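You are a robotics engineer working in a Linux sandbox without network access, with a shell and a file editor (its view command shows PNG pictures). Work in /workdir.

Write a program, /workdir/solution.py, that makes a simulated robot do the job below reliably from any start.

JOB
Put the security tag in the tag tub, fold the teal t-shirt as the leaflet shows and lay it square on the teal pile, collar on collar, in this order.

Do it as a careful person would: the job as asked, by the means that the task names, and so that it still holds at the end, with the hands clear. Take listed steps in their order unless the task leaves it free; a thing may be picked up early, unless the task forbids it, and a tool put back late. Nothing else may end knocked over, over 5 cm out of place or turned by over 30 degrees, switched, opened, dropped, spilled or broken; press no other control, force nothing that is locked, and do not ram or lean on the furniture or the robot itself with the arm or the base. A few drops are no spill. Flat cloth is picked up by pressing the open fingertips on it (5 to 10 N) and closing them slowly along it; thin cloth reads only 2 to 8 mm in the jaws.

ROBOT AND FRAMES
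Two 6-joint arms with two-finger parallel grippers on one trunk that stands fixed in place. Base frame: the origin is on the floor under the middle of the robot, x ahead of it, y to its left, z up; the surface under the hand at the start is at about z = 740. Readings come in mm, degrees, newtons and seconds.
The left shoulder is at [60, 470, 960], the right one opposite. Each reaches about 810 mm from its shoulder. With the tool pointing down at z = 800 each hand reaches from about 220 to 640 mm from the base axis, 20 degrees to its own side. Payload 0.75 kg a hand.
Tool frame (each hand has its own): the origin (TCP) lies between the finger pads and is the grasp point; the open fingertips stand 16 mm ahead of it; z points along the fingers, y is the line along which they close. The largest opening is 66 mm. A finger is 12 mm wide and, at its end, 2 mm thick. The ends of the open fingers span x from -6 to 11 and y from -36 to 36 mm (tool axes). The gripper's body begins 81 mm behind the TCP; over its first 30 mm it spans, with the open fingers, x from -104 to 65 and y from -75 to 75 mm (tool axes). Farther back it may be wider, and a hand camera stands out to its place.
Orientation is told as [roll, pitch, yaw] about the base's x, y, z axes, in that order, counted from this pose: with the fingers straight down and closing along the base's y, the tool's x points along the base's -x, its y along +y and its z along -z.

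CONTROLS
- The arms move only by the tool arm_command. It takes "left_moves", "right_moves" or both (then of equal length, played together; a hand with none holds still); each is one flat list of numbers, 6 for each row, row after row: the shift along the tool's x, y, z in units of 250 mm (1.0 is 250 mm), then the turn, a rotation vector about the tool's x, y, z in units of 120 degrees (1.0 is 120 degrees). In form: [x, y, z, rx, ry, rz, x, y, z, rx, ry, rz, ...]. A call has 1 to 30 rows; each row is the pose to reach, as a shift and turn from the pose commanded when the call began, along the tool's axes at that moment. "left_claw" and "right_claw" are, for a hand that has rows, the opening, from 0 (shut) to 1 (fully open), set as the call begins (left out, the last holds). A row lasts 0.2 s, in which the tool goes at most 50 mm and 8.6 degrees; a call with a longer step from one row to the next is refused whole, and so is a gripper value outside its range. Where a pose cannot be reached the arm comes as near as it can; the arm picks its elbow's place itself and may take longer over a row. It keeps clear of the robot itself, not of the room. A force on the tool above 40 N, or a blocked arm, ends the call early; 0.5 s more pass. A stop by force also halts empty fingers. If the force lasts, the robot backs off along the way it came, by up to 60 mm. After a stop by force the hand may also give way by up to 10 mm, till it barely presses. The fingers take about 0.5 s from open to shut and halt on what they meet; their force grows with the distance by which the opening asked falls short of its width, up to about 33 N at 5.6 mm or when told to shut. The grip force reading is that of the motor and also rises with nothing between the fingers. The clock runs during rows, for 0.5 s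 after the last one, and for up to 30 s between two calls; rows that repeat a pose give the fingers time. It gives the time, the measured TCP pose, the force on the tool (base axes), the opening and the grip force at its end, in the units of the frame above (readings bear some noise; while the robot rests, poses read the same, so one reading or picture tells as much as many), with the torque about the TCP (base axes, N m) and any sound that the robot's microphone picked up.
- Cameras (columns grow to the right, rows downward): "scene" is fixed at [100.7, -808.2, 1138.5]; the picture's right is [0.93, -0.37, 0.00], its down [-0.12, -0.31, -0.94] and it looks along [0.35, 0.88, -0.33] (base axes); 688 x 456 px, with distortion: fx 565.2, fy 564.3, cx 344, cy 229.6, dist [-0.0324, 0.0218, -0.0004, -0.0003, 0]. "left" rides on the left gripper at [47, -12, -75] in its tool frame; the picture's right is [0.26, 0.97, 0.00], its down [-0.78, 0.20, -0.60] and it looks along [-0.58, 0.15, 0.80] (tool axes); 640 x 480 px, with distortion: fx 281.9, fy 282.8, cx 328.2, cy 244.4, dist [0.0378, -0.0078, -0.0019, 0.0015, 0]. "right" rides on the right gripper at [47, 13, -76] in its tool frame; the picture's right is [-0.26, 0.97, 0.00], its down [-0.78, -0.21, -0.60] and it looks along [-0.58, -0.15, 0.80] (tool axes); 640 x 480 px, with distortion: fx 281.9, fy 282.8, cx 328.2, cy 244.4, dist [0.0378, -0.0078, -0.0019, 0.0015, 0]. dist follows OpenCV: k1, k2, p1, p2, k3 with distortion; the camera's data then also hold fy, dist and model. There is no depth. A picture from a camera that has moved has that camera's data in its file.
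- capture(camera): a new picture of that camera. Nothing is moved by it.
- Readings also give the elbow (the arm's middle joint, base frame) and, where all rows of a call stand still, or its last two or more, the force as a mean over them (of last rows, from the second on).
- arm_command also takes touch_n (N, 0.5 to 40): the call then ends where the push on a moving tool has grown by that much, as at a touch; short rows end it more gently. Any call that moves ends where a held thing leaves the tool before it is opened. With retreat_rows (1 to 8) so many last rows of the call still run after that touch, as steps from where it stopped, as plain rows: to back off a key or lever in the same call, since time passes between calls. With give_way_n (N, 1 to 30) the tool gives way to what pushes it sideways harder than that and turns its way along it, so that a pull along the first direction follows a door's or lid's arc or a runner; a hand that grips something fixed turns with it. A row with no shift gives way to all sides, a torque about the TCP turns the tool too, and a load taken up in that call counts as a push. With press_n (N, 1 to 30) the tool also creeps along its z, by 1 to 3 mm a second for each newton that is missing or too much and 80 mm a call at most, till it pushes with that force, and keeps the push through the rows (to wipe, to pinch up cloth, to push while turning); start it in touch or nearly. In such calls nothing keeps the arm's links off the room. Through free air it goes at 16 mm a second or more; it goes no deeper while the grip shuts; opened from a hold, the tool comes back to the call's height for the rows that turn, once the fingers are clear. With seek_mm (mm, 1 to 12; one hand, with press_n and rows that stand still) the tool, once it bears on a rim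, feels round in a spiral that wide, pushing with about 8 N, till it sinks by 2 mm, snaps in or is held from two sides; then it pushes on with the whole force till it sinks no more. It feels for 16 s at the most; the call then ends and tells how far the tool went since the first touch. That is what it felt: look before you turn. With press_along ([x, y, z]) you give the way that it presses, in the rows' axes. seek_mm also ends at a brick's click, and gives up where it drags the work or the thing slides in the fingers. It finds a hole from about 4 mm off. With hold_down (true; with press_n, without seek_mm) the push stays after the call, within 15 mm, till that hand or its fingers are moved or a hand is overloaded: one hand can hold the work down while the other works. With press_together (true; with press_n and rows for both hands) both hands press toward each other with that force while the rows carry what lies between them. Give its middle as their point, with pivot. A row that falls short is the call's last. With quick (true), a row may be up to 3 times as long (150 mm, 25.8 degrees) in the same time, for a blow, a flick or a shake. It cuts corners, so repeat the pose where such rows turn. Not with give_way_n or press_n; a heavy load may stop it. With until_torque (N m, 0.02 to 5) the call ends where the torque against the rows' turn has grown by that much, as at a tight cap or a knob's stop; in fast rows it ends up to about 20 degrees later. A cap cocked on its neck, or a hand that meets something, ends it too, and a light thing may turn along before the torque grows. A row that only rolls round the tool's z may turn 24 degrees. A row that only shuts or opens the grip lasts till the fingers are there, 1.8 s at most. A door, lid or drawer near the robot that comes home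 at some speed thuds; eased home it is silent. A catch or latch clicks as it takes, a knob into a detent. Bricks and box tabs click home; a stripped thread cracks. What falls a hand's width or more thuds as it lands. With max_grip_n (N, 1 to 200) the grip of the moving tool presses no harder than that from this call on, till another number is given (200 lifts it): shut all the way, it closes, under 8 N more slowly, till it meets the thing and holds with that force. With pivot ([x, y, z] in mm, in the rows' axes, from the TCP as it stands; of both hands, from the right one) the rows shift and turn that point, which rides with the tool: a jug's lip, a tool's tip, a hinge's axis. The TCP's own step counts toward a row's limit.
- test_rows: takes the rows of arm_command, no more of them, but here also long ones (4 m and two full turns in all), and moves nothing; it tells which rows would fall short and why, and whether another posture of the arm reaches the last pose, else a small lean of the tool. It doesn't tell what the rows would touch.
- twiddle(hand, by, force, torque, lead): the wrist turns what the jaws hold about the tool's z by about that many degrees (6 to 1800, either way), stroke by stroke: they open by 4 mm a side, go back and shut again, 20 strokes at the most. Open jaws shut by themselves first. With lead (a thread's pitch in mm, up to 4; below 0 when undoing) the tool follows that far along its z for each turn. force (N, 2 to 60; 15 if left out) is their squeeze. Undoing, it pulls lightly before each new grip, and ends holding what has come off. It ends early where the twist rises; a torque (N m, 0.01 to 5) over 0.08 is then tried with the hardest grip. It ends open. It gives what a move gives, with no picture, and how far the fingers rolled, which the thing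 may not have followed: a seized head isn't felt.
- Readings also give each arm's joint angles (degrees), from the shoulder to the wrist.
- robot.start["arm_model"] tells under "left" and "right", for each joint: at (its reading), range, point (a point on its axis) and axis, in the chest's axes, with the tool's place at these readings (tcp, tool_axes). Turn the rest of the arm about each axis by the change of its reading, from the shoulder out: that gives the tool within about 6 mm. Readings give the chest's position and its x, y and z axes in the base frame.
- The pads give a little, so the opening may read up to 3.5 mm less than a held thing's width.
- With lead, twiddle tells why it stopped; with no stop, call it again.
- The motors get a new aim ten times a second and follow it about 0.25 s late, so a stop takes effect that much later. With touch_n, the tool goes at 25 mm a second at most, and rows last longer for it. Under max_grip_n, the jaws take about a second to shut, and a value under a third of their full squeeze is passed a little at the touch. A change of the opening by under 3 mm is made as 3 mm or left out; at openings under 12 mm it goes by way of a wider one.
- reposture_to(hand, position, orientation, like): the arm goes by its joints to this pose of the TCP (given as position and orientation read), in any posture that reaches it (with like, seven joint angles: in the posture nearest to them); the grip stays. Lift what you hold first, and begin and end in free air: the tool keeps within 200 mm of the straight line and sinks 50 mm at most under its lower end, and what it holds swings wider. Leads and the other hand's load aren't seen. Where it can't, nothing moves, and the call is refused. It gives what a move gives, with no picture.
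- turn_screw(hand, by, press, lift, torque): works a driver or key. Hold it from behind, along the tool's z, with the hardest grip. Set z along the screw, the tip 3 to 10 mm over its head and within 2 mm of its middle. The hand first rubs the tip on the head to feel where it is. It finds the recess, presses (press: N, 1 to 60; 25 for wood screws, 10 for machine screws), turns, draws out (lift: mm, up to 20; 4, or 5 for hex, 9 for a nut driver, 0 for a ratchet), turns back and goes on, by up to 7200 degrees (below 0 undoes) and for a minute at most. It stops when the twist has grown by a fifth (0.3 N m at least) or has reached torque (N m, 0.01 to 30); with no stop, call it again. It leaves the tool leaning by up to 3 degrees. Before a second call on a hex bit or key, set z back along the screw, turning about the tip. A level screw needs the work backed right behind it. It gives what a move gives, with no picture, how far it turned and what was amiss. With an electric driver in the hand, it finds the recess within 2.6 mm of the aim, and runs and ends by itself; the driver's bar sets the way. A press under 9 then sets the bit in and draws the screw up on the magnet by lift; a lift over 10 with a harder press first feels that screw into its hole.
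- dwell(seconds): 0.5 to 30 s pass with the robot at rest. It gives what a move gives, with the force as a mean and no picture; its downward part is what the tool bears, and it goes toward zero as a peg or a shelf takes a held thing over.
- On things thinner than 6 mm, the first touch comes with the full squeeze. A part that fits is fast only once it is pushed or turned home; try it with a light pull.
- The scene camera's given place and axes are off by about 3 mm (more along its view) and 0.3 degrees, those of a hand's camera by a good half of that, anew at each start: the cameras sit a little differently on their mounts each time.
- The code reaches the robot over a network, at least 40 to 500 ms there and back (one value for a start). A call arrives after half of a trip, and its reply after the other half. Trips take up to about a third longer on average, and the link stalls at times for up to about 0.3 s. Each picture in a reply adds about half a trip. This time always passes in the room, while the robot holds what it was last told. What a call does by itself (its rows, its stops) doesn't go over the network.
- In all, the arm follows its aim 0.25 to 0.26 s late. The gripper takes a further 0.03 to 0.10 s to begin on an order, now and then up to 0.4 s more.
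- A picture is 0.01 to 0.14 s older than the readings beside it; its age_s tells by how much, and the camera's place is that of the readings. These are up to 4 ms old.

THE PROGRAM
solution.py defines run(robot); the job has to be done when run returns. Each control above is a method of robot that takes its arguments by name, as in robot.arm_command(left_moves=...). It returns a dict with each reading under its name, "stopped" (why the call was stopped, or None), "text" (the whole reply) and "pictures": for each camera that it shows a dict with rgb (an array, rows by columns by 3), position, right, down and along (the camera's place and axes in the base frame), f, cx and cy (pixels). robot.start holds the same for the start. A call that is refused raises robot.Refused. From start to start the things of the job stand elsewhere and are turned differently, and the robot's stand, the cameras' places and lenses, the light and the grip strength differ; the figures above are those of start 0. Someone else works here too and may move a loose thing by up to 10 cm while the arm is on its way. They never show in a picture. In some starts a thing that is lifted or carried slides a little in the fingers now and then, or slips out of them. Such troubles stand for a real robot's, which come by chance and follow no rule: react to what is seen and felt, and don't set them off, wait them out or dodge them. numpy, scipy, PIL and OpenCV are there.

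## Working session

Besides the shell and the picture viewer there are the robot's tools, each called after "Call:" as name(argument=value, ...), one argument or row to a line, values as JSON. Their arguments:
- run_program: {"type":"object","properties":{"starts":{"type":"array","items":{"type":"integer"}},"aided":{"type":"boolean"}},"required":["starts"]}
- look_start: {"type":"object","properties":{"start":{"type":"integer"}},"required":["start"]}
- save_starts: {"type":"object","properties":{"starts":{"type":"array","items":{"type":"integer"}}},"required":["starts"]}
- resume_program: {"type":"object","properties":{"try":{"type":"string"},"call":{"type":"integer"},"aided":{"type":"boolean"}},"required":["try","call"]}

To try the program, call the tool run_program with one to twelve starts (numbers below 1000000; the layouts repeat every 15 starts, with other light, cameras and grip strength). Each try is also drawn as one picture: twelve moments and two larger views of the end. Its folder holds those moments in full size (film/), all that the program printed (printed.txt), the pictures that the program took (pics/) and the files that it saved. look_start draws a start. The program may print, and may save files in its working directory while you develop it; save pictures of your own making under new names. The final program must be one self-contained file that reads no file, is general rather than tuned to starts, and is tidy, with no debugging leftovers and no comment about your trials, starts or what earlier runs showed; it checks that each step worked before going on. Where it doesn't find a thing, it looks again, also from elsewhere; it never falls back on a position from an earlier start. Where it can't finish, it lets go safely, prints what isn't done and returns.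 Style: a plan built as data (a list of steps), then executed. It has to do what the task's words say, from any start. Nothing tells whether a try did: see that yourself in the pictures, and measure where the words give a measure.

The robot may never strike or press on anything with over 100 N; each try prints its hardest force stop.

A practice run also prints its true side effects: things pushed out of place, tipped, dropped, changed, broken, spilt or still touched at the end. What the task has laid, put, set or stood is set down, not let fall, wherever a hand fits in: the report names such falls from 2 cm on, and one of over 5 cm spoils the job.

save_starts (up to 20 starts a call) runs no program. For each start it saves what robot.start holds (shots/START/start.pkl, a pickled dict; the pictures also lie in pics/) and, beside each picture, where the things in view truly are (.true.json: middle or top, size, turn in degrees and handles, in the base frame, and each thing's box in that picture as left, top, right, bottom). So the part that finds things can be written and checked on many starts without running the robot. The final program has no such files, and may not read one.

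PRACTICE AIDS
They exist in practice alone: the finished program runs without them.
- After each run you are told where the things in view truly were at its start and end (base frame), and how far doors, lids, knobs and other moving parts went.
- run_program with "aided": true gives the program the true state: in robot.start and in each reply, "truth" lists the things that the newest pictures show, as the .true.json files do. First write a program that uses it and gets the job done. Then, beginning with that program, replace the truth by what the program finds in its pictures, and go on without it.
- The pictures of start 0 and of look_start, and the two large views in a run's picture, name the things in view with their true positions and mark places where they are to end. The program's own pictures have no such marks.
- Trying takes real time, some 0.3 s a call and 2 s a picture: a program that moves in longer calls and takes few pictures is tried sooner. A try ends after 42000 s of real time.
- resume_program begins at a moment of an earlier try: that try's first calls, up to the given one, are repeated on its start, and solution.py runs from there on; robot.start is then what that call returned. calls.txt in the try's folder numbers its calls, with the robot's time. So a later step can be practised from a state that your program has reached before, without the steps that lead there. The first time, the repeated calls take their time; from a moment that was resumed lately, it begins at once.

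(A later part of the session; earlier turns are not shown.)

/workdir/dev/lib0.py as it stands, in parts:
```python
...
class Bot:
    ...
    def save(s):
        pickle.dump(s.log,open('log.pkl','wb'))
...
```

```bash
cd /workdir; sed -n 930,1325p solution.py
```

```text
        spots["left"] = (-275, 110)
        goal += min(hem, 55) * np.array([0.25, 0, -0.14])
    if max(abs(collar), hem) > 15:
        drag(cell, spots, pose, goal, TABLE + 3, 0, OPENING, {})


def fold_far_side(cell):
    """Folds the far side in by its hem and the tip of its sleeve, and that tip back again."""
    hands, pose, opening = cell.hands, cell.shirt.pose, 40 + 4 * cell.retries
    points = within(silhouette(cell.views, TABLE + 5, cell.pile), pose)
    near = np.array([extent(points, 1, -1, *lane) for lane in ((-315, -265), (20, 70))])
    far = np.array([np.clip(181 - near[0], 80, 100), 82])
    sleeve = farthest(points, 85) + np.arange(8, 60, 4)[:, None] * heading(-59)
    tip = sleeve[np.argmax(distance(placed(sleeve, pose), cell.arms["right"].shoulder) < 725)]
    corner = farthest(points, 135)
    edge = np.array([corner[0] + 20, extent(points, 1, 1, corner[0] + 10, corner[0] + 40)])
    grips = {"right": straddle(cell.arms["right"], placed(tip, pose), pose[2] + 235, opening, 55),
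             "left": straddle(cell.arms["left"], placed(edge, pose), pose[2] - 90, opening, -90)}
    pinch(cell, grips, opening, 15)
    pose = pose + np.r_[20 * heading(pose[2] + 85), 0]  # closing fingers draw the whole shirt toward them
    routes = {}
    for side, start, inward, turn in (("right", tip, 235, 50), ("left", edge, -90, 0)):
        u, v = start + (opening - 7) * heading(inward)
        crease, slope = np.interp(u, [-290, 45], far), (far[1] - far[0]) / 335
        mirrored = (u + 2 * (v - crease) * slope, 2 * crease - v + 10)
        routes[side] = gable(grips[side], way(placed(mirrored, pose), TABLE + 22, grips[side][3] + turn))
    hands.follow(routes, step=20)
    back = np.r_[64 * heading(pose[2] + 90), 3, -20, 0, 0]
    hands.go({"right": raised(hands.aim("right") + back / 2, 22)}, {"right": hands.aim("right") + back}, step=20)
    stroke_out(cell, {"left": (pose[2] - 90, TABLE + 16), "right": (pose[2] + 90, TABLE + 24)}, 42)


def see_strip(cell):
    views = cell.look_from({"left": way((280, 270), 1090, 0), "right": way((280, -55), 1090, 0)})
    outline = silhouette(views, TABLE + 8, cell.pile)
    cell.folded = strip = Folded(*oblong(outline, cell.shirt.pose[2]), outline)
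    require(380 < strip.length < 460 and np.ptp(within(outline, strip.pose)[:, 1]) < 260,
            "the sides of the shirt are not folded in")


def halve(cell):
    """Lifts the strip by its shoulders and turns the chest over onto the hem, so that it lies face up."""
    hands, (pose, length, _, outline), opening = cell.hands, cell.folded, 46 + 4 * cell.retries
    points = within(outline, pose)
    edges = {side: sign * extent(points, 1, sign, length / 2 - 80, length / 2 - 30)
             for side, sign in (("left", -1), ("right", 1))}
    grips = {}
    for side, yaw, lean in (("left", -90, -3), ("right", 90, -15)):
        v = edges[side] - np.copysign(18, edges[side])
        top = extent(points, 0, 1, v - 6, v + 6)
        grips[side] = way(placed((top + 4 - opening / 2, v), pose), TABLE + 5, pose[2] + yaw, (lean, 0))
    hands.go({"left": way((grips["left"][0], 90), 950, -180), "right": way((grips["right"][0], -170), 950, 0)})
    held = {side: within(point, pose) for side, point in pinch(cell, grips, opening, 15).items()}
    middle = (held["left"] + held["right"]) / 2

    def stop(ahead, height, slope, aside=0.0):
        """The hands above the strip's line, with the cloth between them at a slope."""
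        waypoints = {}
        for side, grip in grips.items():
            u, v = held[side] - middle
            place = middle + [ahead + u * heading(slope)[0], aside + v + np.copysign(2, v)]
            point = np.r_[placed(place, pose), TABLE + height + u * heading(slope)[1], grip[3:]]
            waypoints[side] = cell.arms[side].within_reach(point, -90 if side == "left" else 90)
        return waypoints

    # The strip is drawn along till the right hand can reach over its hem.
    far = max((ahead for ahead in range(0, 200, 4)
               if distance(placed(held["left"] + (ahead, 0), pose), cell.arms["left"].shoulder) < 735), default=0)
    hands.go(stop(0.4 * far, 70, 20), stop(far, 210, 55), step=20, eased=True)
    hands.go(stop(far - 85, 195, 95), step=18, eased=True)
    points = within(silhouette(cell.look("right"), TABLE + 6, cell.pile), pose)
    hem = -extent(points, 0, -1, edges["right"] - 55, edges["right"] - 15)
    aside = extent(points, 1, 1, hem + 15, hem + 75) - extent(within(outline, pose), 1, 1, -195, -135)
    aside = np.clip(aside, -25, 25)
    end = np.clip(hem - middle[0], far - 315, far - 220) + opening - 65
    hands.go(stop(end + 165, 185, 100, 0.6 * aside), stop(end + 70, 95, 150, aside), step=18, eased=True)
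    hands.settle(SIDES)
    # Leaning back, the fingers slip out of the tuft that they hold instead of dragging it along.
    last = np.r_[placed(held["left"] + (end - 56, aside), pose), TABLE + 25, grips["left"][3:]]
    grips["left"] = cell.arms["left"].leaning(last, pose[2] + 10, 23)
    hands.go(stop(end + 22, 50, 168, aside), stop(end, 28, 180, aside), step=16)
    stroke_out(cell, {"left": (pose[2] + 180, TABLE + 21), "right": (pose[2] + 180, TABLE + 32)}, opening + 5, 22)
    hands.go({"left": way(hands.aim("left")[:2] + (10, 170), 925, pose[2] - 90),
              "right": way((440, -120), 940, 0, (-14, 0))}, opening=OPENING)


def measure_packet(cell, views):
    """The folded shirt on the table, from its fold to the tips of its collar."""
    outline = silhouette(views, TABLE + 12, cell.pile)
    pose, _, widths = oblong(outline, wrap(cell.folded.pose[2], 60, 180))
    points = within(outline, pose)
    front = np.mean([extent(points, 0, 1, *lane) for lane in ((-72, -44), (44, 72))])
    back = extent(points, 0, -1, -60, 60)
    pose[:2] = placed(((front - back) / 2, 0), pose)
    cell.folded = Folded(pose, front + back, widths, outline)
    require(180 < front + back < 280 and 140 < widths.mean() < 240, "the folded shirt has not the right size")


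def see_packet(cell):
    cell.views = cell.look_from({"left": way((280, 130), 1090, 0), "right": way((280, -200), 1090, 0)})
    measure_packet(cell, cell.views)


# ---------------------------------------------------------------- the pile
# The folded shirt keeps its shape only when both hands carry it, and the left one does not reach the pile.
# So the pile is slid toward the middle of the table to take the shirt, and then back to its place.

ASIDE = np.array([432.0, 168.0, 27.0])  # where the folded shirt waits beside the pile
CREEP = 0.4  # the share of the fingers' way along its side that a pushed pile follows


def arc(start, goal, share):
    """A pose on the arc that leads from one pose to another."""
    turn = goal[2] - start[2]
    chord = about_z((share - 1) * turn / 2)[:2, :2] @ (goal - start)[:2]
    return np.r_[start[:2] + chord * share * np.sinc(share * turn / 360) / np.sinc(turn / 360), start[2] + share * turn]


def course(start, goal):
    """The way from one pose to another: along the pile's length, and across it."""
    return within(goal, [start[0], start[1], (start[2] + goal[2]) / 2])


def find_pile(cell, views):
    mask = footprint([cell.pile.pose, cell.pile.pose if cell.home is None else cell.home], 260)
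    if not cell.laid:
        mask *= 1 - footprint(cell.folded.outline, 12)
    pile = find(views, "teal", PILE_WITH_SHIRT if cell.laid else PILE, 790, range(-48, 61, 6), mask, least=0.25)
    require(pile, "the pile is not to be seen")
    fit([pile], views, limits=(30, 20, 12, 8, 5))
    cell.pile = pile


def see_pile(cell):
    y = cell.pile.pose[1]
    cell.views = cell.look_from({"left": way((380, 230), 1050, -45), "right": way((290, y + 30), 1100, 0)})
    cell.views += cell.look_from({"right": way((400, y - 130), 1100, 50)}) + cell.look("scene")
    find_pile(cell, cell.views)


def draw_aside(cell):
    see_pile(cell)
    near = np.clip(cell.folded.pose[0] - 270, 30, 50)  # clear of the trunk
    drag(cell, {"left": (48, near - 95), "right": (-88, near)}, cell.folded.pose, ASIDE, TABLE + 8, 107, 24,
         {"left": 30})
    cell.folded = cell.folded._replace(pose=ASIDE)


def see_packet_aside(cell):
    views = cell.look_from({"left": way((300, 170), 1090, 0), "right": way((330, -130), 1090, 20)})
    measure_packet(cell, views)
    pose = cell.folded.pose
    require(distance(pose, ASIDE) < 35 and abs(pose[2] - ASIDE[2]) < 14, "the folded shirt has not come along")
    find_pile(cell, views + cell.views[1:])


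def meeting_place(cell):
    """A pose for the pile that both hands reach well, and that it gets to clear of the other things."""
    free = sightings(cell.overview + cell.views, ["table"], TABLE) + footprint(cell.pile.points(), 30, solid=True)
    room = clearance(closed(free, 5) > footprint(cell.tub.points(), solid=True))
    ends = np.vstack([np.linspace((x, -94), (x, 94), 9) for x in (-115, 115)])
    start = cell.pile.pose

    def worth(goal):
        swept = np.array([placed(ends, arc(start, goal, share)) for share in np.linspace(0.1, 1, 19)])
        gap = pick(room, (swept - MAP_CORNER) / CELL).min()
        stretch = distance(placed((122, 60), goal), cell.arms["left"].shoulder)
        return (min(gap, 35) - 0.3 * max(stretch - 630, 0) - 0.02 * course(start, goal)[0] ** 2
                - 0.2 * abs(goal[2] - 22) - 0.5 * max(420 - goal[0], 0))

    goal = max((np.array([x, -95.0, turn]) for x in range(400, 520, 5) for turn in range(3, 43, 3)), key=worth)
    return goal


def push_pile(cell, side, goal, lean):
    """Pushes the pile along an arc with the backs of two open fingers, as far as the hand reaches."""
    hands, arm, start = cell.hands, cell.arms[side], cell.pile.pose
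    along, across = course(start, goal)
    slide = np.clip(along / CREEP - along, -60, 60)
    behind = -np.sign(across)
    # A pile turns about a point that is the nearer, the farther off its middle it is pushed.
    lever = np.clip(7000 * np.radians(goal[2] - start[2]) / across, -35, 35) - 12

    def pusher(share, gap=0.0, up=0.0):
        pose = arc(start, goal, share)
        toward = pose[2] - 90 * behind
        spot = placed((lever + slide * (share - 0.5), behind * (97 + gap)), pose)
        point = way(spot, TABLE + 8 - 4 * share + up, toward)
        if side == "left":
            point = arm.within_reach(arm.leaning(point, toward, lean), toward)
        else:
            point = arm.within_reach(point + np.r_[0, 0, 0, 0, lean * heading(toward)])
        return {side: raised(point, 36 * abs(np.sin(np.radians(point[4:] @ heading(pose[2])))))}

    def reached(share):
        return distance(placed((lever, behind * 97), arc(start, goal, share)), arm.shoulder) < 700

    end = max(filter(reached, np.linspace(0, 1, 41)), default=0.0)
    require(end > 0, f"the {side} hand does not reach the pile")
    hands.go(pusher(0, 30, 170), opening=OPENING)
    hands.go(pusher(0, 30, 25))
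    hands.settle([side])
    cell.pile.values = np.array(arc(start, goal, end))
    hands.go(pusher(0, 18), *map(pusher, np.linspace(0, end, 9)), step=16)
    hands.go(pusher(end, 25, 8), pusher(end, 40, 170))


def fetch_pile(cell):
    if cell.home is None:
        cell.home = cell.pile.pose.copy()
    push_pile(cell, "right", meeting_place(cell), 20)


def see_both(cell):
    views = cell.look_from({"left": way((300, 130), 1090, 0), "right": way((330, -130), 1090, 20)})
    find_pile(cell, views + cell.look("scene"))
    measure_packet(cell, views)
    require(cell.pile.pose[1] > -135, "the pile has not come along")


def lay_on_pile(cell):
    """Hangs the folded shirt from its fold and lays it down on the pile, collar first."""
    hands, (start, length, widths, outline) = cell.hands, cell.folded
    opening, tilt = 52 + 6 * cell.retries, 15
    goal = np.r_[placed((-1, 4), cell.pile.pose), cell.pile.pose[2]]
    half, hang = widths[0] / 2 - 30, PILE_LENGTH - 0.66 * opening + 4
    fold, top = -length / 2, PILE_TOP + hang + 35
    end = 0.66 * opening - PILE_LENGTH / 2 - 1

    def stop(pose, ahead, z):
        inward = (16, 21) if pose is start else (24, 15)
        return {side: cell.arms[side].within_reach(way(
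            placed((ahead, sign * half), pose), z, pose[2] - 90,
            tilt * heading(pose[2]) + lean * heading(pose[2] - 90 * sign)))
            for side, sign, lean in zip(SIDES, (1, -1), inward)}

    grips = stop(start, fold - 4 + opening / 2, TABLE + 5 + opening / 2 * np.sin(np.radians(tilt)))
    # The shirt hangs straight when the left hand takes a little more of the fold than the right one.
    right, left = (extent(within(outline, start), 0, -1, *lane) for lane in ((-72, -40), (40, 72)))
    for side, sign in zip(SIDES, (1, -1)):
        grips[side][:2] += sign * np.clip((right + 10 - left) / 2, -8, 8) * heading(start[2])
    hands.go(above(grips, 150))
    pinch(cell, grips, opening, 20)
    hands.go(stop(start, fold + 50, 810), stop(start, -fold - 85, TABLE + length - 50), stop(start, -fold - 80, top),
             step=22, eased=True)
    hands.go(stop(goal, 122, top), step=20, eased=True)
    hands.settle(SIDES)
    hands.stay(SIDES, 4)
    cell.laid = True
    hands.go(stop(goal, 122, PILE_TOP + hang + 12), stop(goal, 92, PILE_TOP + hang - 15),
             stop(goal, end + 50, PILE_TOP + 80), stop(goal, end, PILE_TOP + 24), step=16, eased=True)
    hands.stay(SIDES, opening=40)
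    hands.go(stop(goal, end - 30, PILE_TOP + 24), stop(goal, end - 55, PILE_TOP + 28),
             stop(goal, end - 55, PILE_TOP + 120), step=18)


def look_down_on_pile(cell):
    pose = cell.pile.pose
    cell.hands.go({"left": way((330, 190), 1090, -20), "right": way(placed((-85, 35), pose), 1100, pose[2], (-6, 0))},
                  opening=OPENING)
    cell.views = cell.look("right")
    cell.folded = cell.folded._replace(outline=silhouette(cell.views, PILE_TOP + 13))


def overhang(cell):
    points = within(cell.folded.outline, cell.pile.pose)
    return (np.abs(points) - [PILE_LENGTH / 2, PILE_WIDTH / 2]).max()


def see_shirt_on_pile(cell):
    require(cell.laid, "the shirt is not on the pile")
    look_down_on_pile(cell)
    require(overhang(cell) < 60, "the shirt hangs off the pile")


def square_up(cell):
    """Pats both sides at once where the shirt juts out most, just above the top of the pile."""
    hands, pose = cell.hands, cell.pile.pose

    def stop(ahead, half, up=4):
        return {side: cell.arms[side].within_reach(way(
            placed((ahead, sign * half), pose), PILE_TOP + up, pose[2] - 90, 16 * heading(pose[2] - 90 * sign)))
            for side, sign in zip(SIDES, (1, -1))}

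    for allowed in (7, 12, 14):
        points = within(cell.folded.outline, pose)
        ahead, out = farthest(np.c_[points[:, 0], np.abs(points[:, 1])], 90)
        if out < PILE_WIDTH / 2 + allowed:
            return
        ahead = np.clip(ahead, -75, 75)
        hands.go(stop(ahead, out + 40, 110), stop(ahead, out + 40), stop(ahead, out + 15), opening=30)
        for half in (103, 92):
            hands.settle(SIDES)
            hands.go(stop(ahead, half), step=10)
        hands.go(stop(ahead, out + 20, 12), stop(ahead, out + 40, 110), step=25)
        look_down_on_pile(cell)


def see_shirt_square(cell):
    require(overhang(cell) < 17, f"the shirt juts out {overhang(cell):.0f} mm over the pile")
    chest = footprint(placed(rounded_box(160, 120, 8, [(0, 0)]), cell.pile.pose))
    spots = within(MAP[chest * sightings(cell.views, ["warm"], PILE_TOP + 20) > 0], cell.pile.pose)
    require(len(spots) * CELL ** 2 > 400, "the shirt does not lie face up")
    require(distance(spots.mean(axis=0), CHEST_PRINT) < 45, "the chest of the shirt lies askew")


def return_pile(cell):
    """The left hand pushes as far as it reaches; the right one then has room to go on."""
    if cell.home is None:
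        return
    if cell.pile.pose[1] > -150:
        cell.hands.go({"right": way((400, -400), 1050, 0)})
        push_pile(cell, "left", cell.home, 35)
        cell.hands.go({"left": way((350, 250), 1000, -40)})
        see_pile(cell)
    if abs(course(cell.pile.pose, cell.home)[1]) > 15:
        push_pile(cell, "right", cell.home - np.r_[8 * heading(cell.home[2] + 90), 0], 24)


def see_pile_home(cell):
    if cell.home is not None:
        see_pile(cell)
        require(distance(cell.pile.pose, cell.home) < 35 and abs(cell.pile.pose[2] - cell.home[2]) < 20,
                "the pile is not back in its place")


# ---------------------------------------------------------------- the plan

# check looks whether act has worked; again looks whether it can be tried once more.
Step = namedtuple("Step", "name act check again tries", defaults=(None, 3))

PLAN = [
    Step("find the shirt, the pile and the tub", survey, see_things, tries=2),
    Step("put the security tag in the tub", move_tag, see_tag_in_tub, tries=7),
    Step("draw the shirt in front of the robot", draw_in, see_shirt_in_front),
    Step("spread it face down and fold its near side in", spread, see_half_folded, see_shirt_in_front),
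    Step("set it straight", straighten, see_half_folded, tries=1),
    Step("fold its far side and sleeve in", fold_far_side, see_strip, see_half_folded),
    Step("fold hem and collar together, face up", halve, see_packet, see_strip),
    Step("draw the folded shirt aside", draw_aside, see_packet_aside, see_packet),
    Step("slide the pile within reach of both hands", fetch_pile, see_both, see_pile),
    Step("lay the shirt on the pile", lay_on_pile, see_shirt_on_pile, see_both),
    Step("pat it square", square_up, see_shirt_square, tries=1),
]
# This is done also when the plan breaks off.
TIDY_UP = [
    Step("slide the pile back to its place", return_pile, see_pile_home, see_pile),
]


def let_go(cell):
    """Lowers what the hands hold, opens them and lifts them clear."""
    hands = cell.hands
    for arm in cell.arms.values():
        arm.aim = arm.waypoint(hands.reading)
    low = {side: hands.aim(side) for side in SIDES if hands.holds(side)}
    for point in low.values():
        over_things = any(distance(point, thing.pose) < 190 for thing in (cell.pile, cell.tub))
        point[2] = min(point[2], PILE_TOP + 30 if over_things else TABLE + 25)
    if low:
        hands.go(low, step=20)
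        hands.stay(low, opening=34)
    hands.go({side: raised(hands.aim(side), max(0, 930 - hands.aim(side)[2])) for side in SIDES}, step=25)


def works(cell, name, action):
    """Runs an action; if it runs into trouble, says so and lets go."""
    try:
        if action:
            action(cell)
        return True
    except (Trouble, cell.robot.Refused, ValueError, cv2.error) as trouble:
        print(f"{name}: {trouble}")
        if action is not let_go:
            works(cell, "let go", let_go)
        return False


def perform(cell, step):
    for cell.retries in range(step.tries):
        if cell.retries and not works(cell, step.name, step.again):
            break
        works(cell, step.name, step.act)
        if works(cell, step.name, step.check):
            return True
    return False


def run(robot):
    cell = Cell(robot)
    undone = list(PLAN)
    while undone and perform(cell, undone[0]):
        undone.pop(0)
    undone += [step for step in TIDY_UP if not perform(cell, step)]
    works(cell, "let go", let_go)
    print("Not done: " + "; ".join(step.name for step in undone) + "." if undone else "Done.")
```

```bash
cd /workdir; python3 -c "
from PIL import Image
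d='runs/075_start718/pics/'
ims=[Image.open(d+n) for n in ['025_right.png','036_right.png','039_left.png','040_right.png']]
W=Image.new('RGB',(1280,960))
for i,im in enumerate(ims): W.paste(im,((i%2)*640,(i//2)*480))
W.save('dev/z.png')"
```

```text
(no output)
```

View /workdir/dev/z.png

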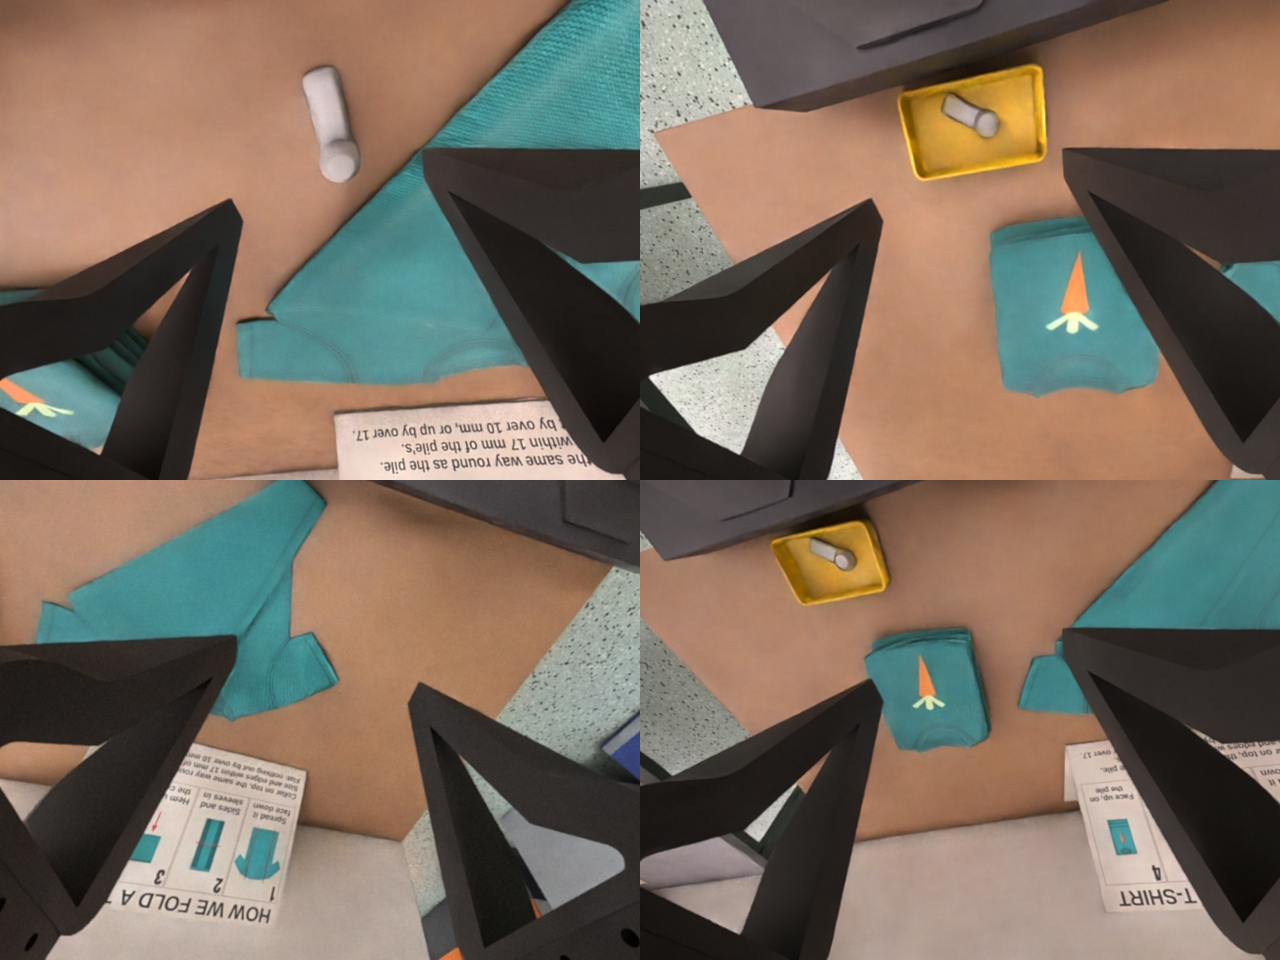

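Call:
run_program(
  starts=[811,814,815,818,820,821,823,813,826,829,833,835],
)

```text
start 811: the program ran to its end; ended at 305 s after 153 calls; force stops 0; side effects: none; picture: runs/076_start811/film.png
truly, at the start (base frame, mm): security tag middle [270.0, 297.0, 751.0], turned 86.0 degrees; tag tub top [343.0, -331.0, 744.0], turned -99.0 degrees; teal t-shirt middle [430.0, 76.0, 744.0], its own corners (two of the hem, then the upper outer ends) [[225.0, 241.0, 746.0], [522.0, 95.0, 747.0], [544.0, -182.0, 743.0], [474.0, 316.0, 741.0]], the middle of its top edge [596.0, 79.0, 742.0], 75% lying open; tag tub middle [343.0, -331.0, 760.0], turned -99.0 degrees
truly, at the end (base frame, mm): security tag middle [345.0, -328.0, 755.0], turned -149.0 degrees; tag tub top [343.0, -331.0, 744.0], turned -99.0 degrees; teal t-shirt middle [558.0, -372.0, 815.0], its own corners (two of the hem, then the upper outer ends) [[615.0, -337.0, 823.0], [652.0, -395.0, 811.0], [607.0, -396.0, 810.0], [628.0, -409.0, 816.0]], the middle of its top edge [666.0, -342.0, 804.0], 27% lying open; folded teal t-shirt middle [570.0, -371.0, 792.0], turned -77.0 degrees; folded teal t-shirt middle [575.0, -364.0, 771.0], turned -76.0 degrees; tag tub middle [343.0, -331.0, 760.0], turned -99.0 degrees; folded teal t-shirt middle [571.0, -365.0, 750.0], turned -77.0 degrees
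Done.

start 814: the program ran to its end; ended at 290 s after 156 calls; force stops 0; side effects: none; picture: runs/076_start814/film.png
truly, at the start (base frame, mm): security tag middle [334.0, 396.0, 751.0], turned -28.0 degrees; tag tub top [350.0, -366.0, 744.0], turned -91.0 degrees; teal t-shirt middle [464.0, 99.0, 744.0], its own corners (two of the hem, then the upper outer ends) [[240.0, 238.0, 746.0], [554.0, 129.0, 747.0], [609.0, -143.0, 743.0], [479.0, 343.0, 741.0]], the middle of its top edge [628.0, 122.0, 742.0], 75% lying open; tag tub middle [350.0, -366.0, 760.0], turned -91.0 degrees; folded teal t-shirt middle [555.0, -357.0, 792.0], turned -73.0 degrees; folded teal t-shirt middle [560.0, -351.0, 771.0], turned -72.0 degrees; folded teal t-shirt middle [556.0, -356.0, 750.0], turned -74.0 degrees
truly, at the end (base frame, mm): security tag middle [349.0, -367.0, 755.0], turned 46.0 degrees; tag tub top [350.0, -366.0, 744.0], turned -91.0 degrees; teal t-shirt middle [560.0, -357.0, 815.0], its own corners (two of the hem, then the upper outer ends) [[608.0, -314.0, 821.0], [638.0, -390.0, 809.0], [641.0, -383.0, 811.0], [627.0, -383.0, 825.0]], the middle of its top edge [671.0, -315.0, 803.0], 30% lying open; folded teal t-shirt middle [562.0, -354.0, 792.0], turned -76.0 degrees; tag tub middle [350.0, -366.0, 760.0], turned -91.0 degrees; folded teal t-shirt middle [567.0, -349.0, 771.0], turned -74.0 degrees; folded teal t-shirt middle [563.0, -349.0, 750.0], turned -76.0 degrees
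Done.

start 815: the program ran to its end; ended at 317 s after 159 calls; force stops 0; side effects: none; picture: runs/076_start815/film.png
truly, at the start (base frame, mm): security tag middle [388.0, 349.0, 751.0], turned -172.0 degrees; tag tub top [242.0, -412.0, 744.0], turned -84.0 degrees; teal t-shirt middle [414.0, 80.0, 744.0], its own corners (two of the hem, then the upper outer ends) [[212.0, 250.0, 746.0], [506.0, 97.0, 747.0], [522.0, -181.0, 743.0], [463.0, 318.0, 741.0]], the middle of its top edge [579.0, 79.0, 742.0], 75% lying open; folded teal t-shirt middle [447.0, -402.0, 792.0], turned -76.0 degrees; folded teal t-shirt middle [452.0, -393.0, 771.0], turned -75.0 degrees; tag tub middle [242.0, -412.0, 760.0], turned -84.0 degrees; folded teal t-shirt middle [449.0, -399.0, 750.0], turned -77.0 degrees; folding leaflet middle [738.0, -92.0, 873.0], turned -89.0 degrees
truly, at the end (base frame, mm): security tag middle [244.0, -411.0, 755.0], turned 148.0 degrees; tag tub top [242.0, -412.0, 744.0], turned -84.0 degrees; teal t-shirt middle [452.0, -406.0, 815.0], its own corners (two of the hem, then the upper outer ends) [[522.0, -366.0, 804.0], [513.0, -457.0, 809.0], [525.0, -458.0, 803.0], [529.0, -398.0, 808.0]], the middle of its top edge [565.0, -362.0, 801.0], 31% lying open; folded teal t-shirt middle [455.0, -404.0, 792.0], turned -79.0 degrees; folded teal t-shirt middle [459.0, -396.0, 771.0], turned -77.0 degrees; folded teal t-shirt middle [456.0, -396.0, 750.0], turned -79.0 degrees; tag tub middle [242.0, -412.0, 760.0], turned -84.0 degrees
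Done.

start 818: the program ran to its end; ended at 294 s after 148 calls; force stops 0; side effects: none; picture: runs/076_start818/film.png
truly, at the start (base frame, mm): security tag middle [323.0, 376.0, 751.0], turned -35.0 degrees; tag tub top [300.0, -336.0, 744.0], turned -99.0 degrees; teal t-shirt middle [462.0, 107.0, 744.0], its own corners (two of the hem, then the upper outer ends) [[244.0, 255.0, 745.0], [553.0, 133.0, 747.0], [597.0, -142.0, 743.0], [487.0, 349.0, 741.0]], the middle of its top edge [627.0, 123.0, 742.0], 75% lying open; tag tub middle [300.0, -336.0, 760.0], turned -99.0 degrees; folded teal t-shirt middle [545.0, -309.0, 792.0], turned -88.0 degrees; folded teal t-shirt middle [552.0, -302.0, 771.0], turned -87.0 degrees; folded teal t-shirt middle [546.0, -310.0, 750.0], turned -90.0 degrees
truly, at the end (base frame, mm): security tag middle [295.0, -335.0, 755.0], turned 40.0 degrees; tag tub top [300.0, -336.0, 744.0], turned -99.0 degrees; teal t-shirt middle [530.0, -312.0, 816.0], its own corners (two of the hem, then the upper outer ends) [[596.0, -294.0, 810.0], [603.0, -358.0, 816.0], [590.0, -385.0, 811.0], [556.0, -350.0, 832.0]], the middle of its top edge [647.0, -302.0, 802.0], 29% lying open; folded teal t-shirt middle [533.0, -313.0, 792.0], turned -92.0 degrees; tag tub middle [300.0, -336.0, 760.0], turned -99.0 degrees; folded teal t-shirt middle [538.0, -312.0, 771.0], turned -90.0 degrees; folded teal t-shirt middle [534.0, -313.0, 750.0], turned -92.0 degrees
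Done.

start 820: the program ran to its end; ended at 288 s after 146 calls; force stops 0; side effects: none; picture: runs/076_start820/film.png
truly, at the start (base frame, mm): security tag middle [419.0, 319.0, 751.0], turned -7.0 degrees; tag tub top [305.0, -334.0, 744.0], turned -117.0 degrees; teal t-shirt middle [434.0, -29.0, 744.0], its own corners (two of the hem, then the upper outer ends) [[224.0, 129.0, 746.0], [526.0, -6.0, 747.0], [557.0, -283.0, 743.0], [470.0, 212.0, 741.0]], the middle of its top edge [600.0, -20.0, 742.0], 75% lying open; tag tub middle [305.0, -334.0, 760.0], turned -117.0 degrees; folded teal t-shirt middle [526.0, -467.0, 792.0], turned -96.0 degrees; folded teal t-shirt middle [532.0, -466.0, 771.0], turned -94.0 degrees; folded teal t-shirt middle [525.0, -474.0, 750.0], turned -97.0 degrees; folding leaflet middle [748.0, -9.0, 873.0], turned -91.0 degrees
truly, at the end (base frame, mm): security tag middle [298.0, -335.0, 755.0], turned 18.0 degrees; tag tub top [305.0, -334.0, 744.0], turned -117.0 degrees; teal t-shirt middle [525.0, -469.0, 815.0], its own corners (two of the hem, then the upper outer ends) [[576.0, -456.0, 811.0], [582.0, -523.0, 809.0], [563.0, -544.0, 814.0], [572.0, -509.0, 830.0]], the middle of its top edge [647.0, -478.0, 800.0], 29% lying open; folded teal t-shirt middle [529.0, -467.0, 792.0], turned -99.0 degrees; folded teal t-shirt middle [534.0, -472.0, 771.0], turned -98.0 degrees; folded teal t-shirt middle [531.0, -473.0, 750.0], turned -99.0 degrees
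Done.

start 821: the program ran to its end; ended at 343 s after 161 calls; force stops 0; side effects: none; picture: runs/076_start821/film.png
truly, at the start (base frame, mm): security tag middle [233.0, 430.0, 751.0], turned 63.0 degrees; tag tub top [236.0, -293.0, 744.0], turned -90.0 degrees; teal t-shirt middle [433.0, 118.0, 744.0], its own corners (two of the hem, then the upper outer ends) [[203.0, 247.0, 744.0], [521.0, 152.0, 747.0], [585.0, -119.0, 743.0], [439.0, 362.0, 741.0]], the middle of its top edge [596.0, 147.0, 742.0], 75% lying open; tag tub middle [236.0, -293.0, 760.0], turned -90.0 degrees; folded teal t-shirt middle [433.0, -312.0, 792.0], turned -90.0 degrees; folded teal t-shirt middle [441.0, -307.0, 771.0], turned -89.0 degrees; folded teal t-shirt middle [433.0, -315.0, 750.0], turned -92.0 degrees
truly, at the end (base frame, mm): security tag middle [239.0, -285.0, 755.0], turned -133.0 degrees; tag tub top [236.0, -293.0, 744.0], turned -90.0 degrees; teal t-shirt middle [429.0, -313.0, 814.0], its own corners (two of the hem, then the upper outer ends) [[503.0, -304.0, 810.0], [504.0, -378.0, 810.0], [474.0, -374.0, 812.0], [469.0, -328.0, 823.0]], the middle of its top edge [548.0, -307.0, 806.0], 31% lying open; folded teal t-shirt middle [439.0, -317.0, 792.0], turned -93.0 degrees; folded teal t-shirt middle [443.0, -315.0, 771.0], turned -91.0 degrees; folded teal t-shirt middle [439.0, -317.0, 750.0], turned -93.0 degrees; tag tub middle [236.0, -293.0, 760.0], turned -90.0 degrees
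Done.

start 823: the program ran to its end; ended at 283 s after 155 calls; force stops 0; side effects: none; picture: runs/076_start823/film.png
truly, at the start (base frame, mm): security tag middle [369.0, 287.0, 751.0], turned -70.0 degrees; tag tub top [227.0, -449.0, 744.0], turned -94.0 degrees; teal t-shirt middle [419.0, 25.0, 744.0], its own corners (two of the hem, then the upper outer ends) [[209.0, 185.0, 746.0], [510.0, 47.0, 747.0], [539.0, -230.0, 743.0], [457.0, 266.0, 741.0]], the middle of its top edge [584.0, 33.0, 742.0], 76% lying open; folded teal t-shirt middle [460.0, -386.0, 792.0], turned -95.0 degrees; folded teal t-shirt middle [465.0, -384.0, 771.0], turned -94.0 degrees; folded teal t-shirt middle [459.0, -392.0, 750.0], turned -97.0 degrees; tag tub middle [227.0, -449.0, 760.0], turned -94.0 degrees
truly, at the end (base frame, mm): security tag middle [217.0, -451.0, 755.0], turned 48.0 degrees; tag tub top [227.0, -449.0, 744.0], turned -94.0 degrees; teal t-shirt middle [450.0, -392.0, 817.0], its own corners (two of the hem, then the upper outer ends) [[532.0, -418.0, 822.0], [521.0, -455.0, 810.0], [491.0, -454.0, 812.0], [454.0, -414.0, 830.0]], the middle of its top edge [555.0, -397.0, 809.0], 27% lying open; folded teal t-shirt middle [458.0, -390.0, 792.0], turned -99.0 degrees; folded teal t-shirt middle [463.0, -394.0, 771.0], turned -97.0 degrees; folded teal t-shirt middle [459.0, -396.0, 750.0], turned -99.0 degrees; tag tub middle [227.0, -449.0, 760.0], turned -94.0 degrees
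Done.

start 813: the program ran to its end; ended at 304 s after 153 calls; force stops 0; side effects: none; picture: runs/076_start813/film.png
truly, at the start (base frame, mm): security tag middle [327.0, 425.0, 751.0], turned 36.0 degrees; tag tub top [269.0, -329.0, 744.0], turned -92.0 degrees; teal t-shirt middle [442.0, 114.0, 744.0], its own corners (two of the hem, then the upper outer ends) [[229.0, 269.0, 746.0], [533.0, 138.0, 747.0], [569.0, -137.0, 743.0], [474.0, 356.0, 741.0]], the middle of its top edge [607.0, 126.0, 742.0], 75% lying open; tag tub middle [269.0, -329.0, 760.0], turned -92.0 degrees; folded teal t-shirt middle [500.0, -337.0, 792.0], turned -68.0 degrees; folded teal t-shirt middle [503.0, -334.0, 771.0], turned -67.0 degrees; folded teal t-shirt middle [501.0, -340.0, 750.0], turned -69.0 degrees
truly, at the end (base frame, mm): security tag middle [264.0, -331.0, 755.0], turned 44.0 degrees; tag tub top [269.0, -329.0, 744.0], turned -92.0 degrees; teal t-shirt middle [507.0, -343.0, 815.0], its own corners (two of the hem, then the upper outer ends) [[554.0, -291.0, 814.0], [588.0, -373.0, 810.0], [575.0, -370.0, 812.0], [579.0, -338.0, 822.0]], the middle of its top edge [620.0, -316.0, 804.0], 31% lying open; folded teal t-shirt middle [506.0, -336.0, 792.0], turned -71.0 degrees; folded teal t-shirt middle [509.0, -334.0, 771.0], turned -69.0 degrees; folded teal t-shirt middle [506.0, -335.0, 750.0], turned -71.0 degrees; tag tub middle [269.0, -329.0, 760.0], turned -92.0 degrees
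Done.

start 826: the program ran to its end; ended at 290 s after 152 calls; force stops 0; side effects: none; picture: runs/076_start826/film.png
truly, at the start (base frame, mm): security tag middle [270.0, 297.0, 751.0], turned 86.0 degrees; tag tub top [343.0, -331.0, 744.0], turned -99.0 degrees; teal t-shirt middle [430.0, 76.0, 744.0], its own corners (two of the hem, then the upper outer ends) [[225.0, 241.0, 746.0], [522.0, 95.0, 747.0], [544.0, -182.0, 743.0], [474.0, 316.0, 741.0]], the middle of its top edge [596.0, 79.0, 742.0], 75% lying open; tag tub middle [343.0, -331.0, 760.0], turned -99.0 degrees; folded teal t-shirt middle [566.0, -370.0, 792.0], turned -75.0 degrees; folded teal t-shirt middle [571.0, -362.0, 771.0], turned -74.0 degrees; folded teal t-shirt middle [568.0, -368.0, 750.0], turned -76.0 degrees
truly, at the end (base frame, mm): security tag middle [343.0, -331.0, 755.0], turned -141.0 degrees; tag tub top [343.0, -331.0, 744.0], turned -99.0 degrees; teal t-shirt middle [569.0, -375.0, 816.0], its own corners (two of the hem, then the upper outer ends) [[628.0, -340.0, 814.0], [637.0, -386.0, 808.0], [646.0, -415.0, 812.0], [630.0, -379.0, 831.0]], the middle of its top edge [681.0, -351.0, 803.0], 29% lying open; folded teal t-shirt middle [571.0, -371.0, 792.0], turned -79.0 degrees; tag tub middle [343.0, -331.0, 760.0], turned -99.0 degrees; folded teal t-shirt middle [576.0, -362.0, 771.0], turned -77.0 degrees; folded teal t-shirt middle [572.0, -363.0, 750.0], turned -78.0 degrees
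Done.

start 829: the program ran to its end; ended at 283 s after 164 calls; force stops 0; side effects: none; picture: runs/076_start829/film.png
truly, at the start (base frame, mm): security tag middle [333.0, 396.0, 751.0], turned -28.0 degrees; tag tub top [350.0, -366.0, 744.0], turned -90.0 degrees; teal t-shirt middle [464.0, 99.0, 744.0], its own corners (two of the hem, then the upper outer ends) [[240.0, 238.0, 746.0], [554.0, 129.0, 747.0], [609.0, -143.0, 743.0], [479.0, 343.0, 741.0]], the middle of its top edge [628.0, 122.0, 742.0], 75% lying open; tag tub middle [350.0, -366.0, 760.0], turned -90.0 degrees
truly, at the end (base frame, mm): security tag middle [345.0, -367.0, 755.0], turned 45.0 degrees; tag tub top [350.0, -366.0, 744.0], turned -90.0 degrees; teal t-shirt middle [555.0, -356.0, 817.0], its own corners (two of the hem, then the upper outer ends) [[592.0, -305.0, 816.0], [633.0, -379.0, 807.0], [599.0, -417.0, 812.0], [601.0, -386.0, 834.0]], the middle of its top edge [673.0, -327.0, 804.0], 29% lying open; tag tub middle [350.0, -366.0, 760.0], turned -90.0 degrees; folded teal t-shirt middle [562.0, -348.0, 792.0], turned -75.0 degrees; folded teal t-shirt middle [566.0, -343.0, 771.0], turned -73.0 degrees; folded teal t-shirt middle [562.0, -344.0, 750.0], turned -75.0 degrees
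Done.

start 833: the program ran to its end; ended at 286 s after 155 calls; force stops 0; side effects: none; picture: runs/076_start833/film.png
truly, at the start (base frame, mm): security tag middle [323.0, 376.0, 751.0], turned -35.0 degrees; tag tub top [300.0, -336.0, 744.0], turned -99.0 degrees; teal t-shirt middle [462.0, 107.0, 744.0], its own corners (two of the hem, then the upper outer ends) [[244.0, 255.0, 745.0], [553.0, 133.0, 747.0], [597.0, -142.0, 743.0], [487.0, 349.0, 741.0]], the middle of its top edge [627.0, 123.0, 742.0], 75% lying open; tag tub middle [300.0, -336.0, 760.0], turned -99.0 degrees; folded teal t-shirt middle [545.0, -309.0, 792.0], turned -88.0 degrees; folded teal t-shirt middle [552.0, -302.0, 771.0], turned -87.0 degrees; folded teal t-shirt middle [546.0, -310.0, 750.0], turned -90.0 degrees
truly, at the end (base frame, mm): security tag middle [295.0, -341.0, 755.0], turned 37.0 degrees; tag tub top [300.0, -336.0, 744.0], turned -99.0 degrees; teal t-shirt middle [521.0, -297.0, 816.0], its own corners (two of the hem, then the upper outer ends) [[595.0, -288.0, 820.0], [601.0, -345.0, 814.0], [566.0, -358.0, 814.0], [513.0, -320.0, 829.0]], the middle of its top edge [631.0, -286.0, 804.0], 28% lying open; folded teal t-shirt middle [531.0, -301.0, 792.0], turned -92.0 degrees; tag tub middle [300.0, -336.0, 760.0], turned -99.0 degrees; folded teal t-shirt middle [537.0, -298.0, 771.0], turned -90.0 degrees; folded teal t-shirt middle [533.0, -297.0, 750.0], turned -90.0 degrees
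Done.

start 835: the program ran to its end; ended at 311 s after 155 calls; force stops 0; side effects: none; picture: runs/076_start835/film.png
truly, at the start (base frame, mm): security tag middle [419.0, 319.0, 751.0], turned -7.0 degrees; tag tub top [305.0, -334.0, 744.0], turned -117.0 degrees; teal t-shirt middle [434.0, -29.0, 744.0], its own corners (two of the hem, then the upper outer ends) [[224.0, 129.0, 746.0], [526.0, -6.0, 747.0], [557.0, -283.0, 743.0], [470.0, 212.0, 741.0]], the middle of its top edge [600.0, -20.0, 742.0], 75% lying open; tag tub middle [305.0, -334.0, 760.0], turned -117.0 degrees; folded teal t-shirt middle [526.0, -467.0, 792.0], turned -96.0 degrees; folded teal t-shirt middle [532.0, -466.0, 771.0], turned -94.0 degrees; folded teal t-shirt middle [525.0, -474.0, 750.0], turned -97.0 degrees; folding leaflet middle [748.0, -9.0, 873.0], turned -91.0 degrees
truly, at the end (base frame, mm): security tag middle [300.0, -334.0, 755.0], turned 16.0 degrees; tag tub top [305.0, -334.0, 744.0], turned -117.0 degrees; teal t-shirt middle [519.0, -463.0, 817.0], its own corners (two of the hem, then the upper outer ends) [[579.0, -455.0, 815.0], [570.0, -495.0, 805.0], [559.0, -551.0, 813.0], [598.0, -489.0, 820.0]], the middle of its top edge [637.0, -487.0, 801.0], 28% lying open; folded teal t-shirt middle [525.0, -465.0, 792.0], turned -99.0 degrees; folded teal t-shirt middle [529.0, -474.0, 771.0], turned -98.0 degrees; folded teal t-shirt middle [527.0, -475.0, 750.0], turned -99.0 degrees
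Done.
```

```bash
cd /workdir/dev; cat m2.py; python3 m2.py 076 811 814 815 818 820 821 823 813 826 829 833 835
```

```text
"""m2.py RUN STARTS : the last straight-down picture of the laid shirt, and the scene camera's last picture"""
from m1 import *
ims=[]
for st in sys.argv[2:]:
    cell,P,view=load(int(sys.argv[1]),st)
    scenes=[i for i,q in enumerate(P) if q[1]=='scene']
    k=max(i for i in range(len(P)-1) if P[i][1]=='right' and P[i+1][1]=='left'); j=max(i for i in scenes if i<k)
    V=[view(*q) for q in P[j-2:j+1]]; pile=S.find(V,'teal',S.PILE,790,range(-48,61,6),S.footprint([(460,-110)]*2,170),least=0.2); S.fit([pile],V,limits=(30,20,12,8,5)); pose=pile.pose
    v=view(*P[k]); o=S.silhouette([v],815); pts=S.within(o,pose); p,L,W=S.oblong(o,pose[2])
    print(st,'pats',k-j-1,'LxW',np.ptp(pts,axis=0),'W back/front',W,'turn',round(p[2]-pose[2],1),'most out f/b/l/r',np.r_[pts[:,0].max(),-pts[:,0].min(),pts[:,1].max(),-pts[:,1].min()]-[114.5,114.5,94.5,94.5])
    X,Y=np.meshgrid(np.arange(140,-130,-1.),np.arange(120,-120,-1.),indexing='ij')
    im=np.ascontiguousarray(v.sample('rgb',S.placed(np.dstack([X,Y,np.full_like(X,815)]),pose)).astype(np.uint8))
    cv2.rectangle(im,(120-94,140-114),(120+94,140+114),(0,0,255),1); cv2.rectangle(im,(120-109,140-129),(120+109,140+129),(0,200,255),1); cv2.putText(im,st,(4,16),0,0.55,(0,0,255),2)
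    s=view(*P[scenes[-1]]); pos,ax=s.frame(); c=(np.r_[cell.pile.pose[:2],790]-pos)@ax; u=s.matrix@c/c[2]; r=165*s.matrix[0,0]/c[2]
    side=cv2.warpAffine(s.masks['rgb'],np.array([[r/140,0,u[0]-r],[0,r/140,u[1]-r*135/140]]),(280,270),flags=cv2.WARP_INVERSE_MAP|cv2.INTER_CUBIC)
    ims.append(np.hstack([im,side]))
grid(ims,3)
811 pats 0 LxW [225. 190.] W back/front [170. 182.] turn 0.3 most out f/b/l/r [-8.  3.  3. -2.]
814 pats 0 LxW [239. 196.] W back/front [173. 193.] turn -1.1 most out f/b/l/r [8. 2. 1. 6.]
815 pats 1 LxW [241. 209.] W back/front [193. 195.] turn 3.9 most out f/b/l/r [10.  3. 13.  8.]
818 pats 0 LxW [233. 197.] W back/front [177. 190.] turn -0.3 most out f/b/l/r [2. 1. 7. 1.]
820 pats 0 LxW [238. 195.] W back/front [177. 190.] turn -0.5 most out f/b/l/r [7. 2. 5. 1.]
821 pats 1 LxW [235. 203.] W back/front [187. 197.] turn 1.2 most out f/b/l/r [1. 5. 9. 4.]
823 pats 1 LxW [226. 199.] W back/front [173. 191.] turn -2.0 most out f/b/l/r [-5.  2.  3.  7.]
813 pats 1 LxW [236. 198.] W back/front [186. 195.] turn -1.9 most out f/b/l/r [ 5.  2. -1. 11.]
826 pats 1 LxW [234. 199.] W back/front [183. 196.] turn -0.7 most out f/b/l/r [2. 3. 4. 6.]
829 pats 0 LxW [233. 187.] W back/front [177. 183.] turn -1.4 most out f/b/l/r [ 1.  3. -5.  3.]
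833 pats 0 LxW [229. 198.] W back/front [177. 194.] turn 0.3 most out f/b/l/r [-3.  3.  8.  1.]
835 pats 0 LxW [232. 188.] W back/front [170. 185.] turn 0.9 most out f/b/l/r [ 2.  1.  5. -6.]
```

View /workdir/dev/z.png

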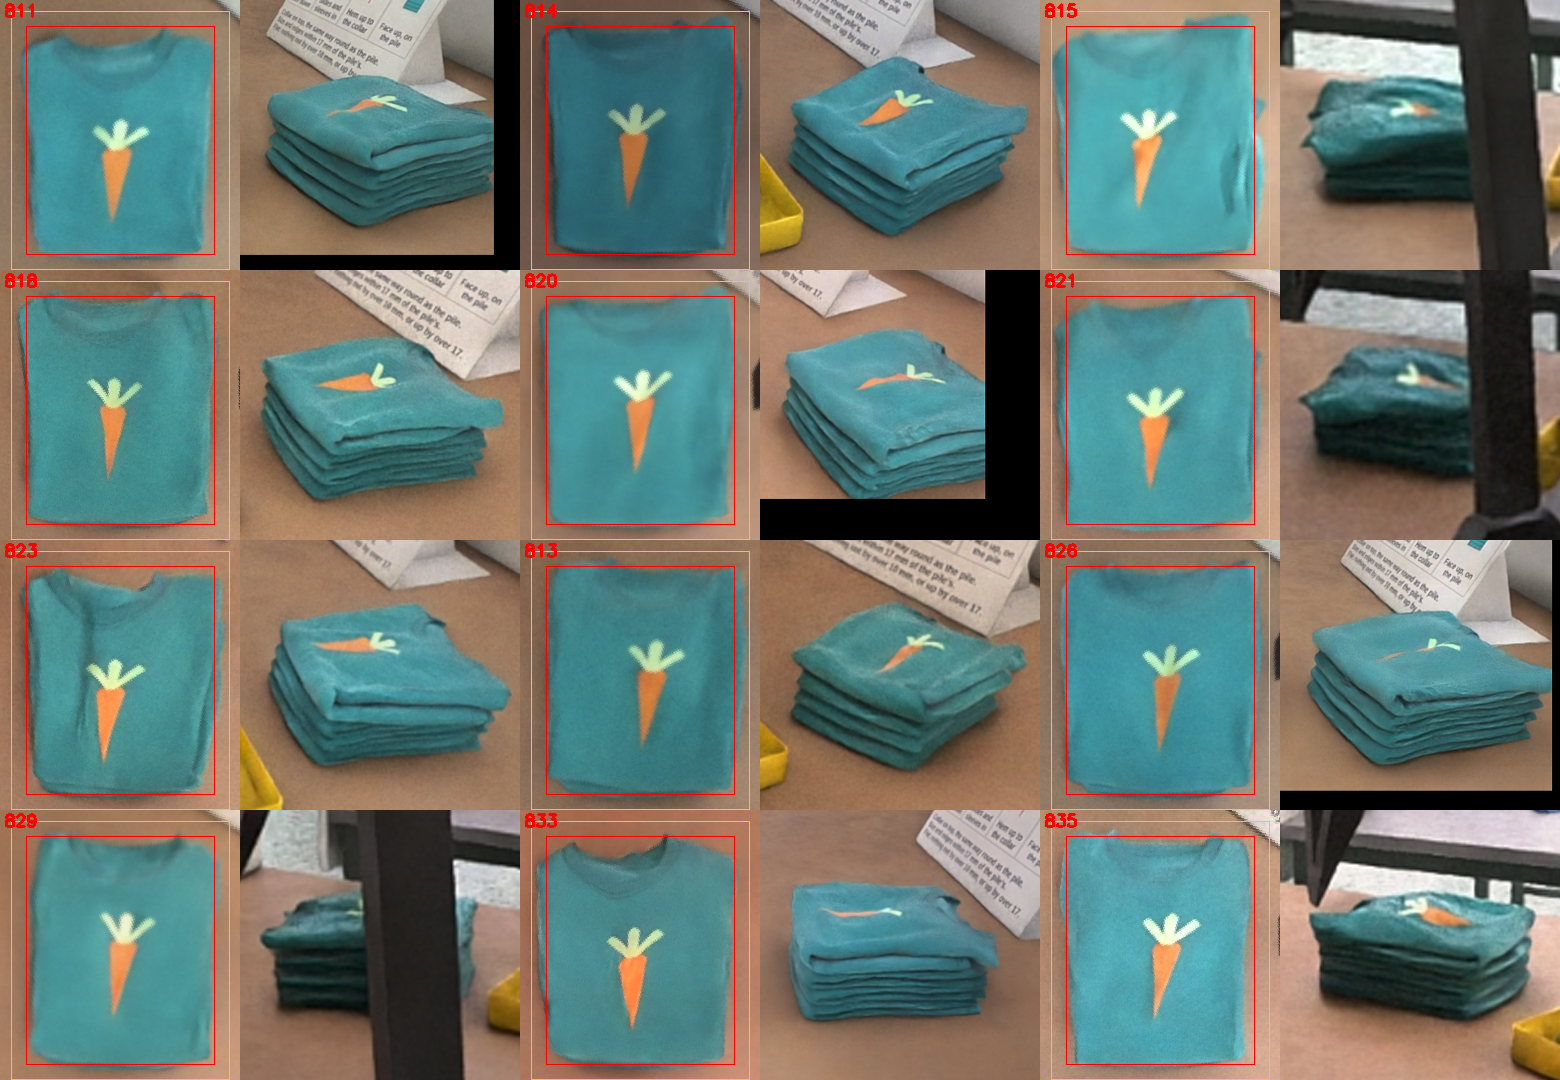

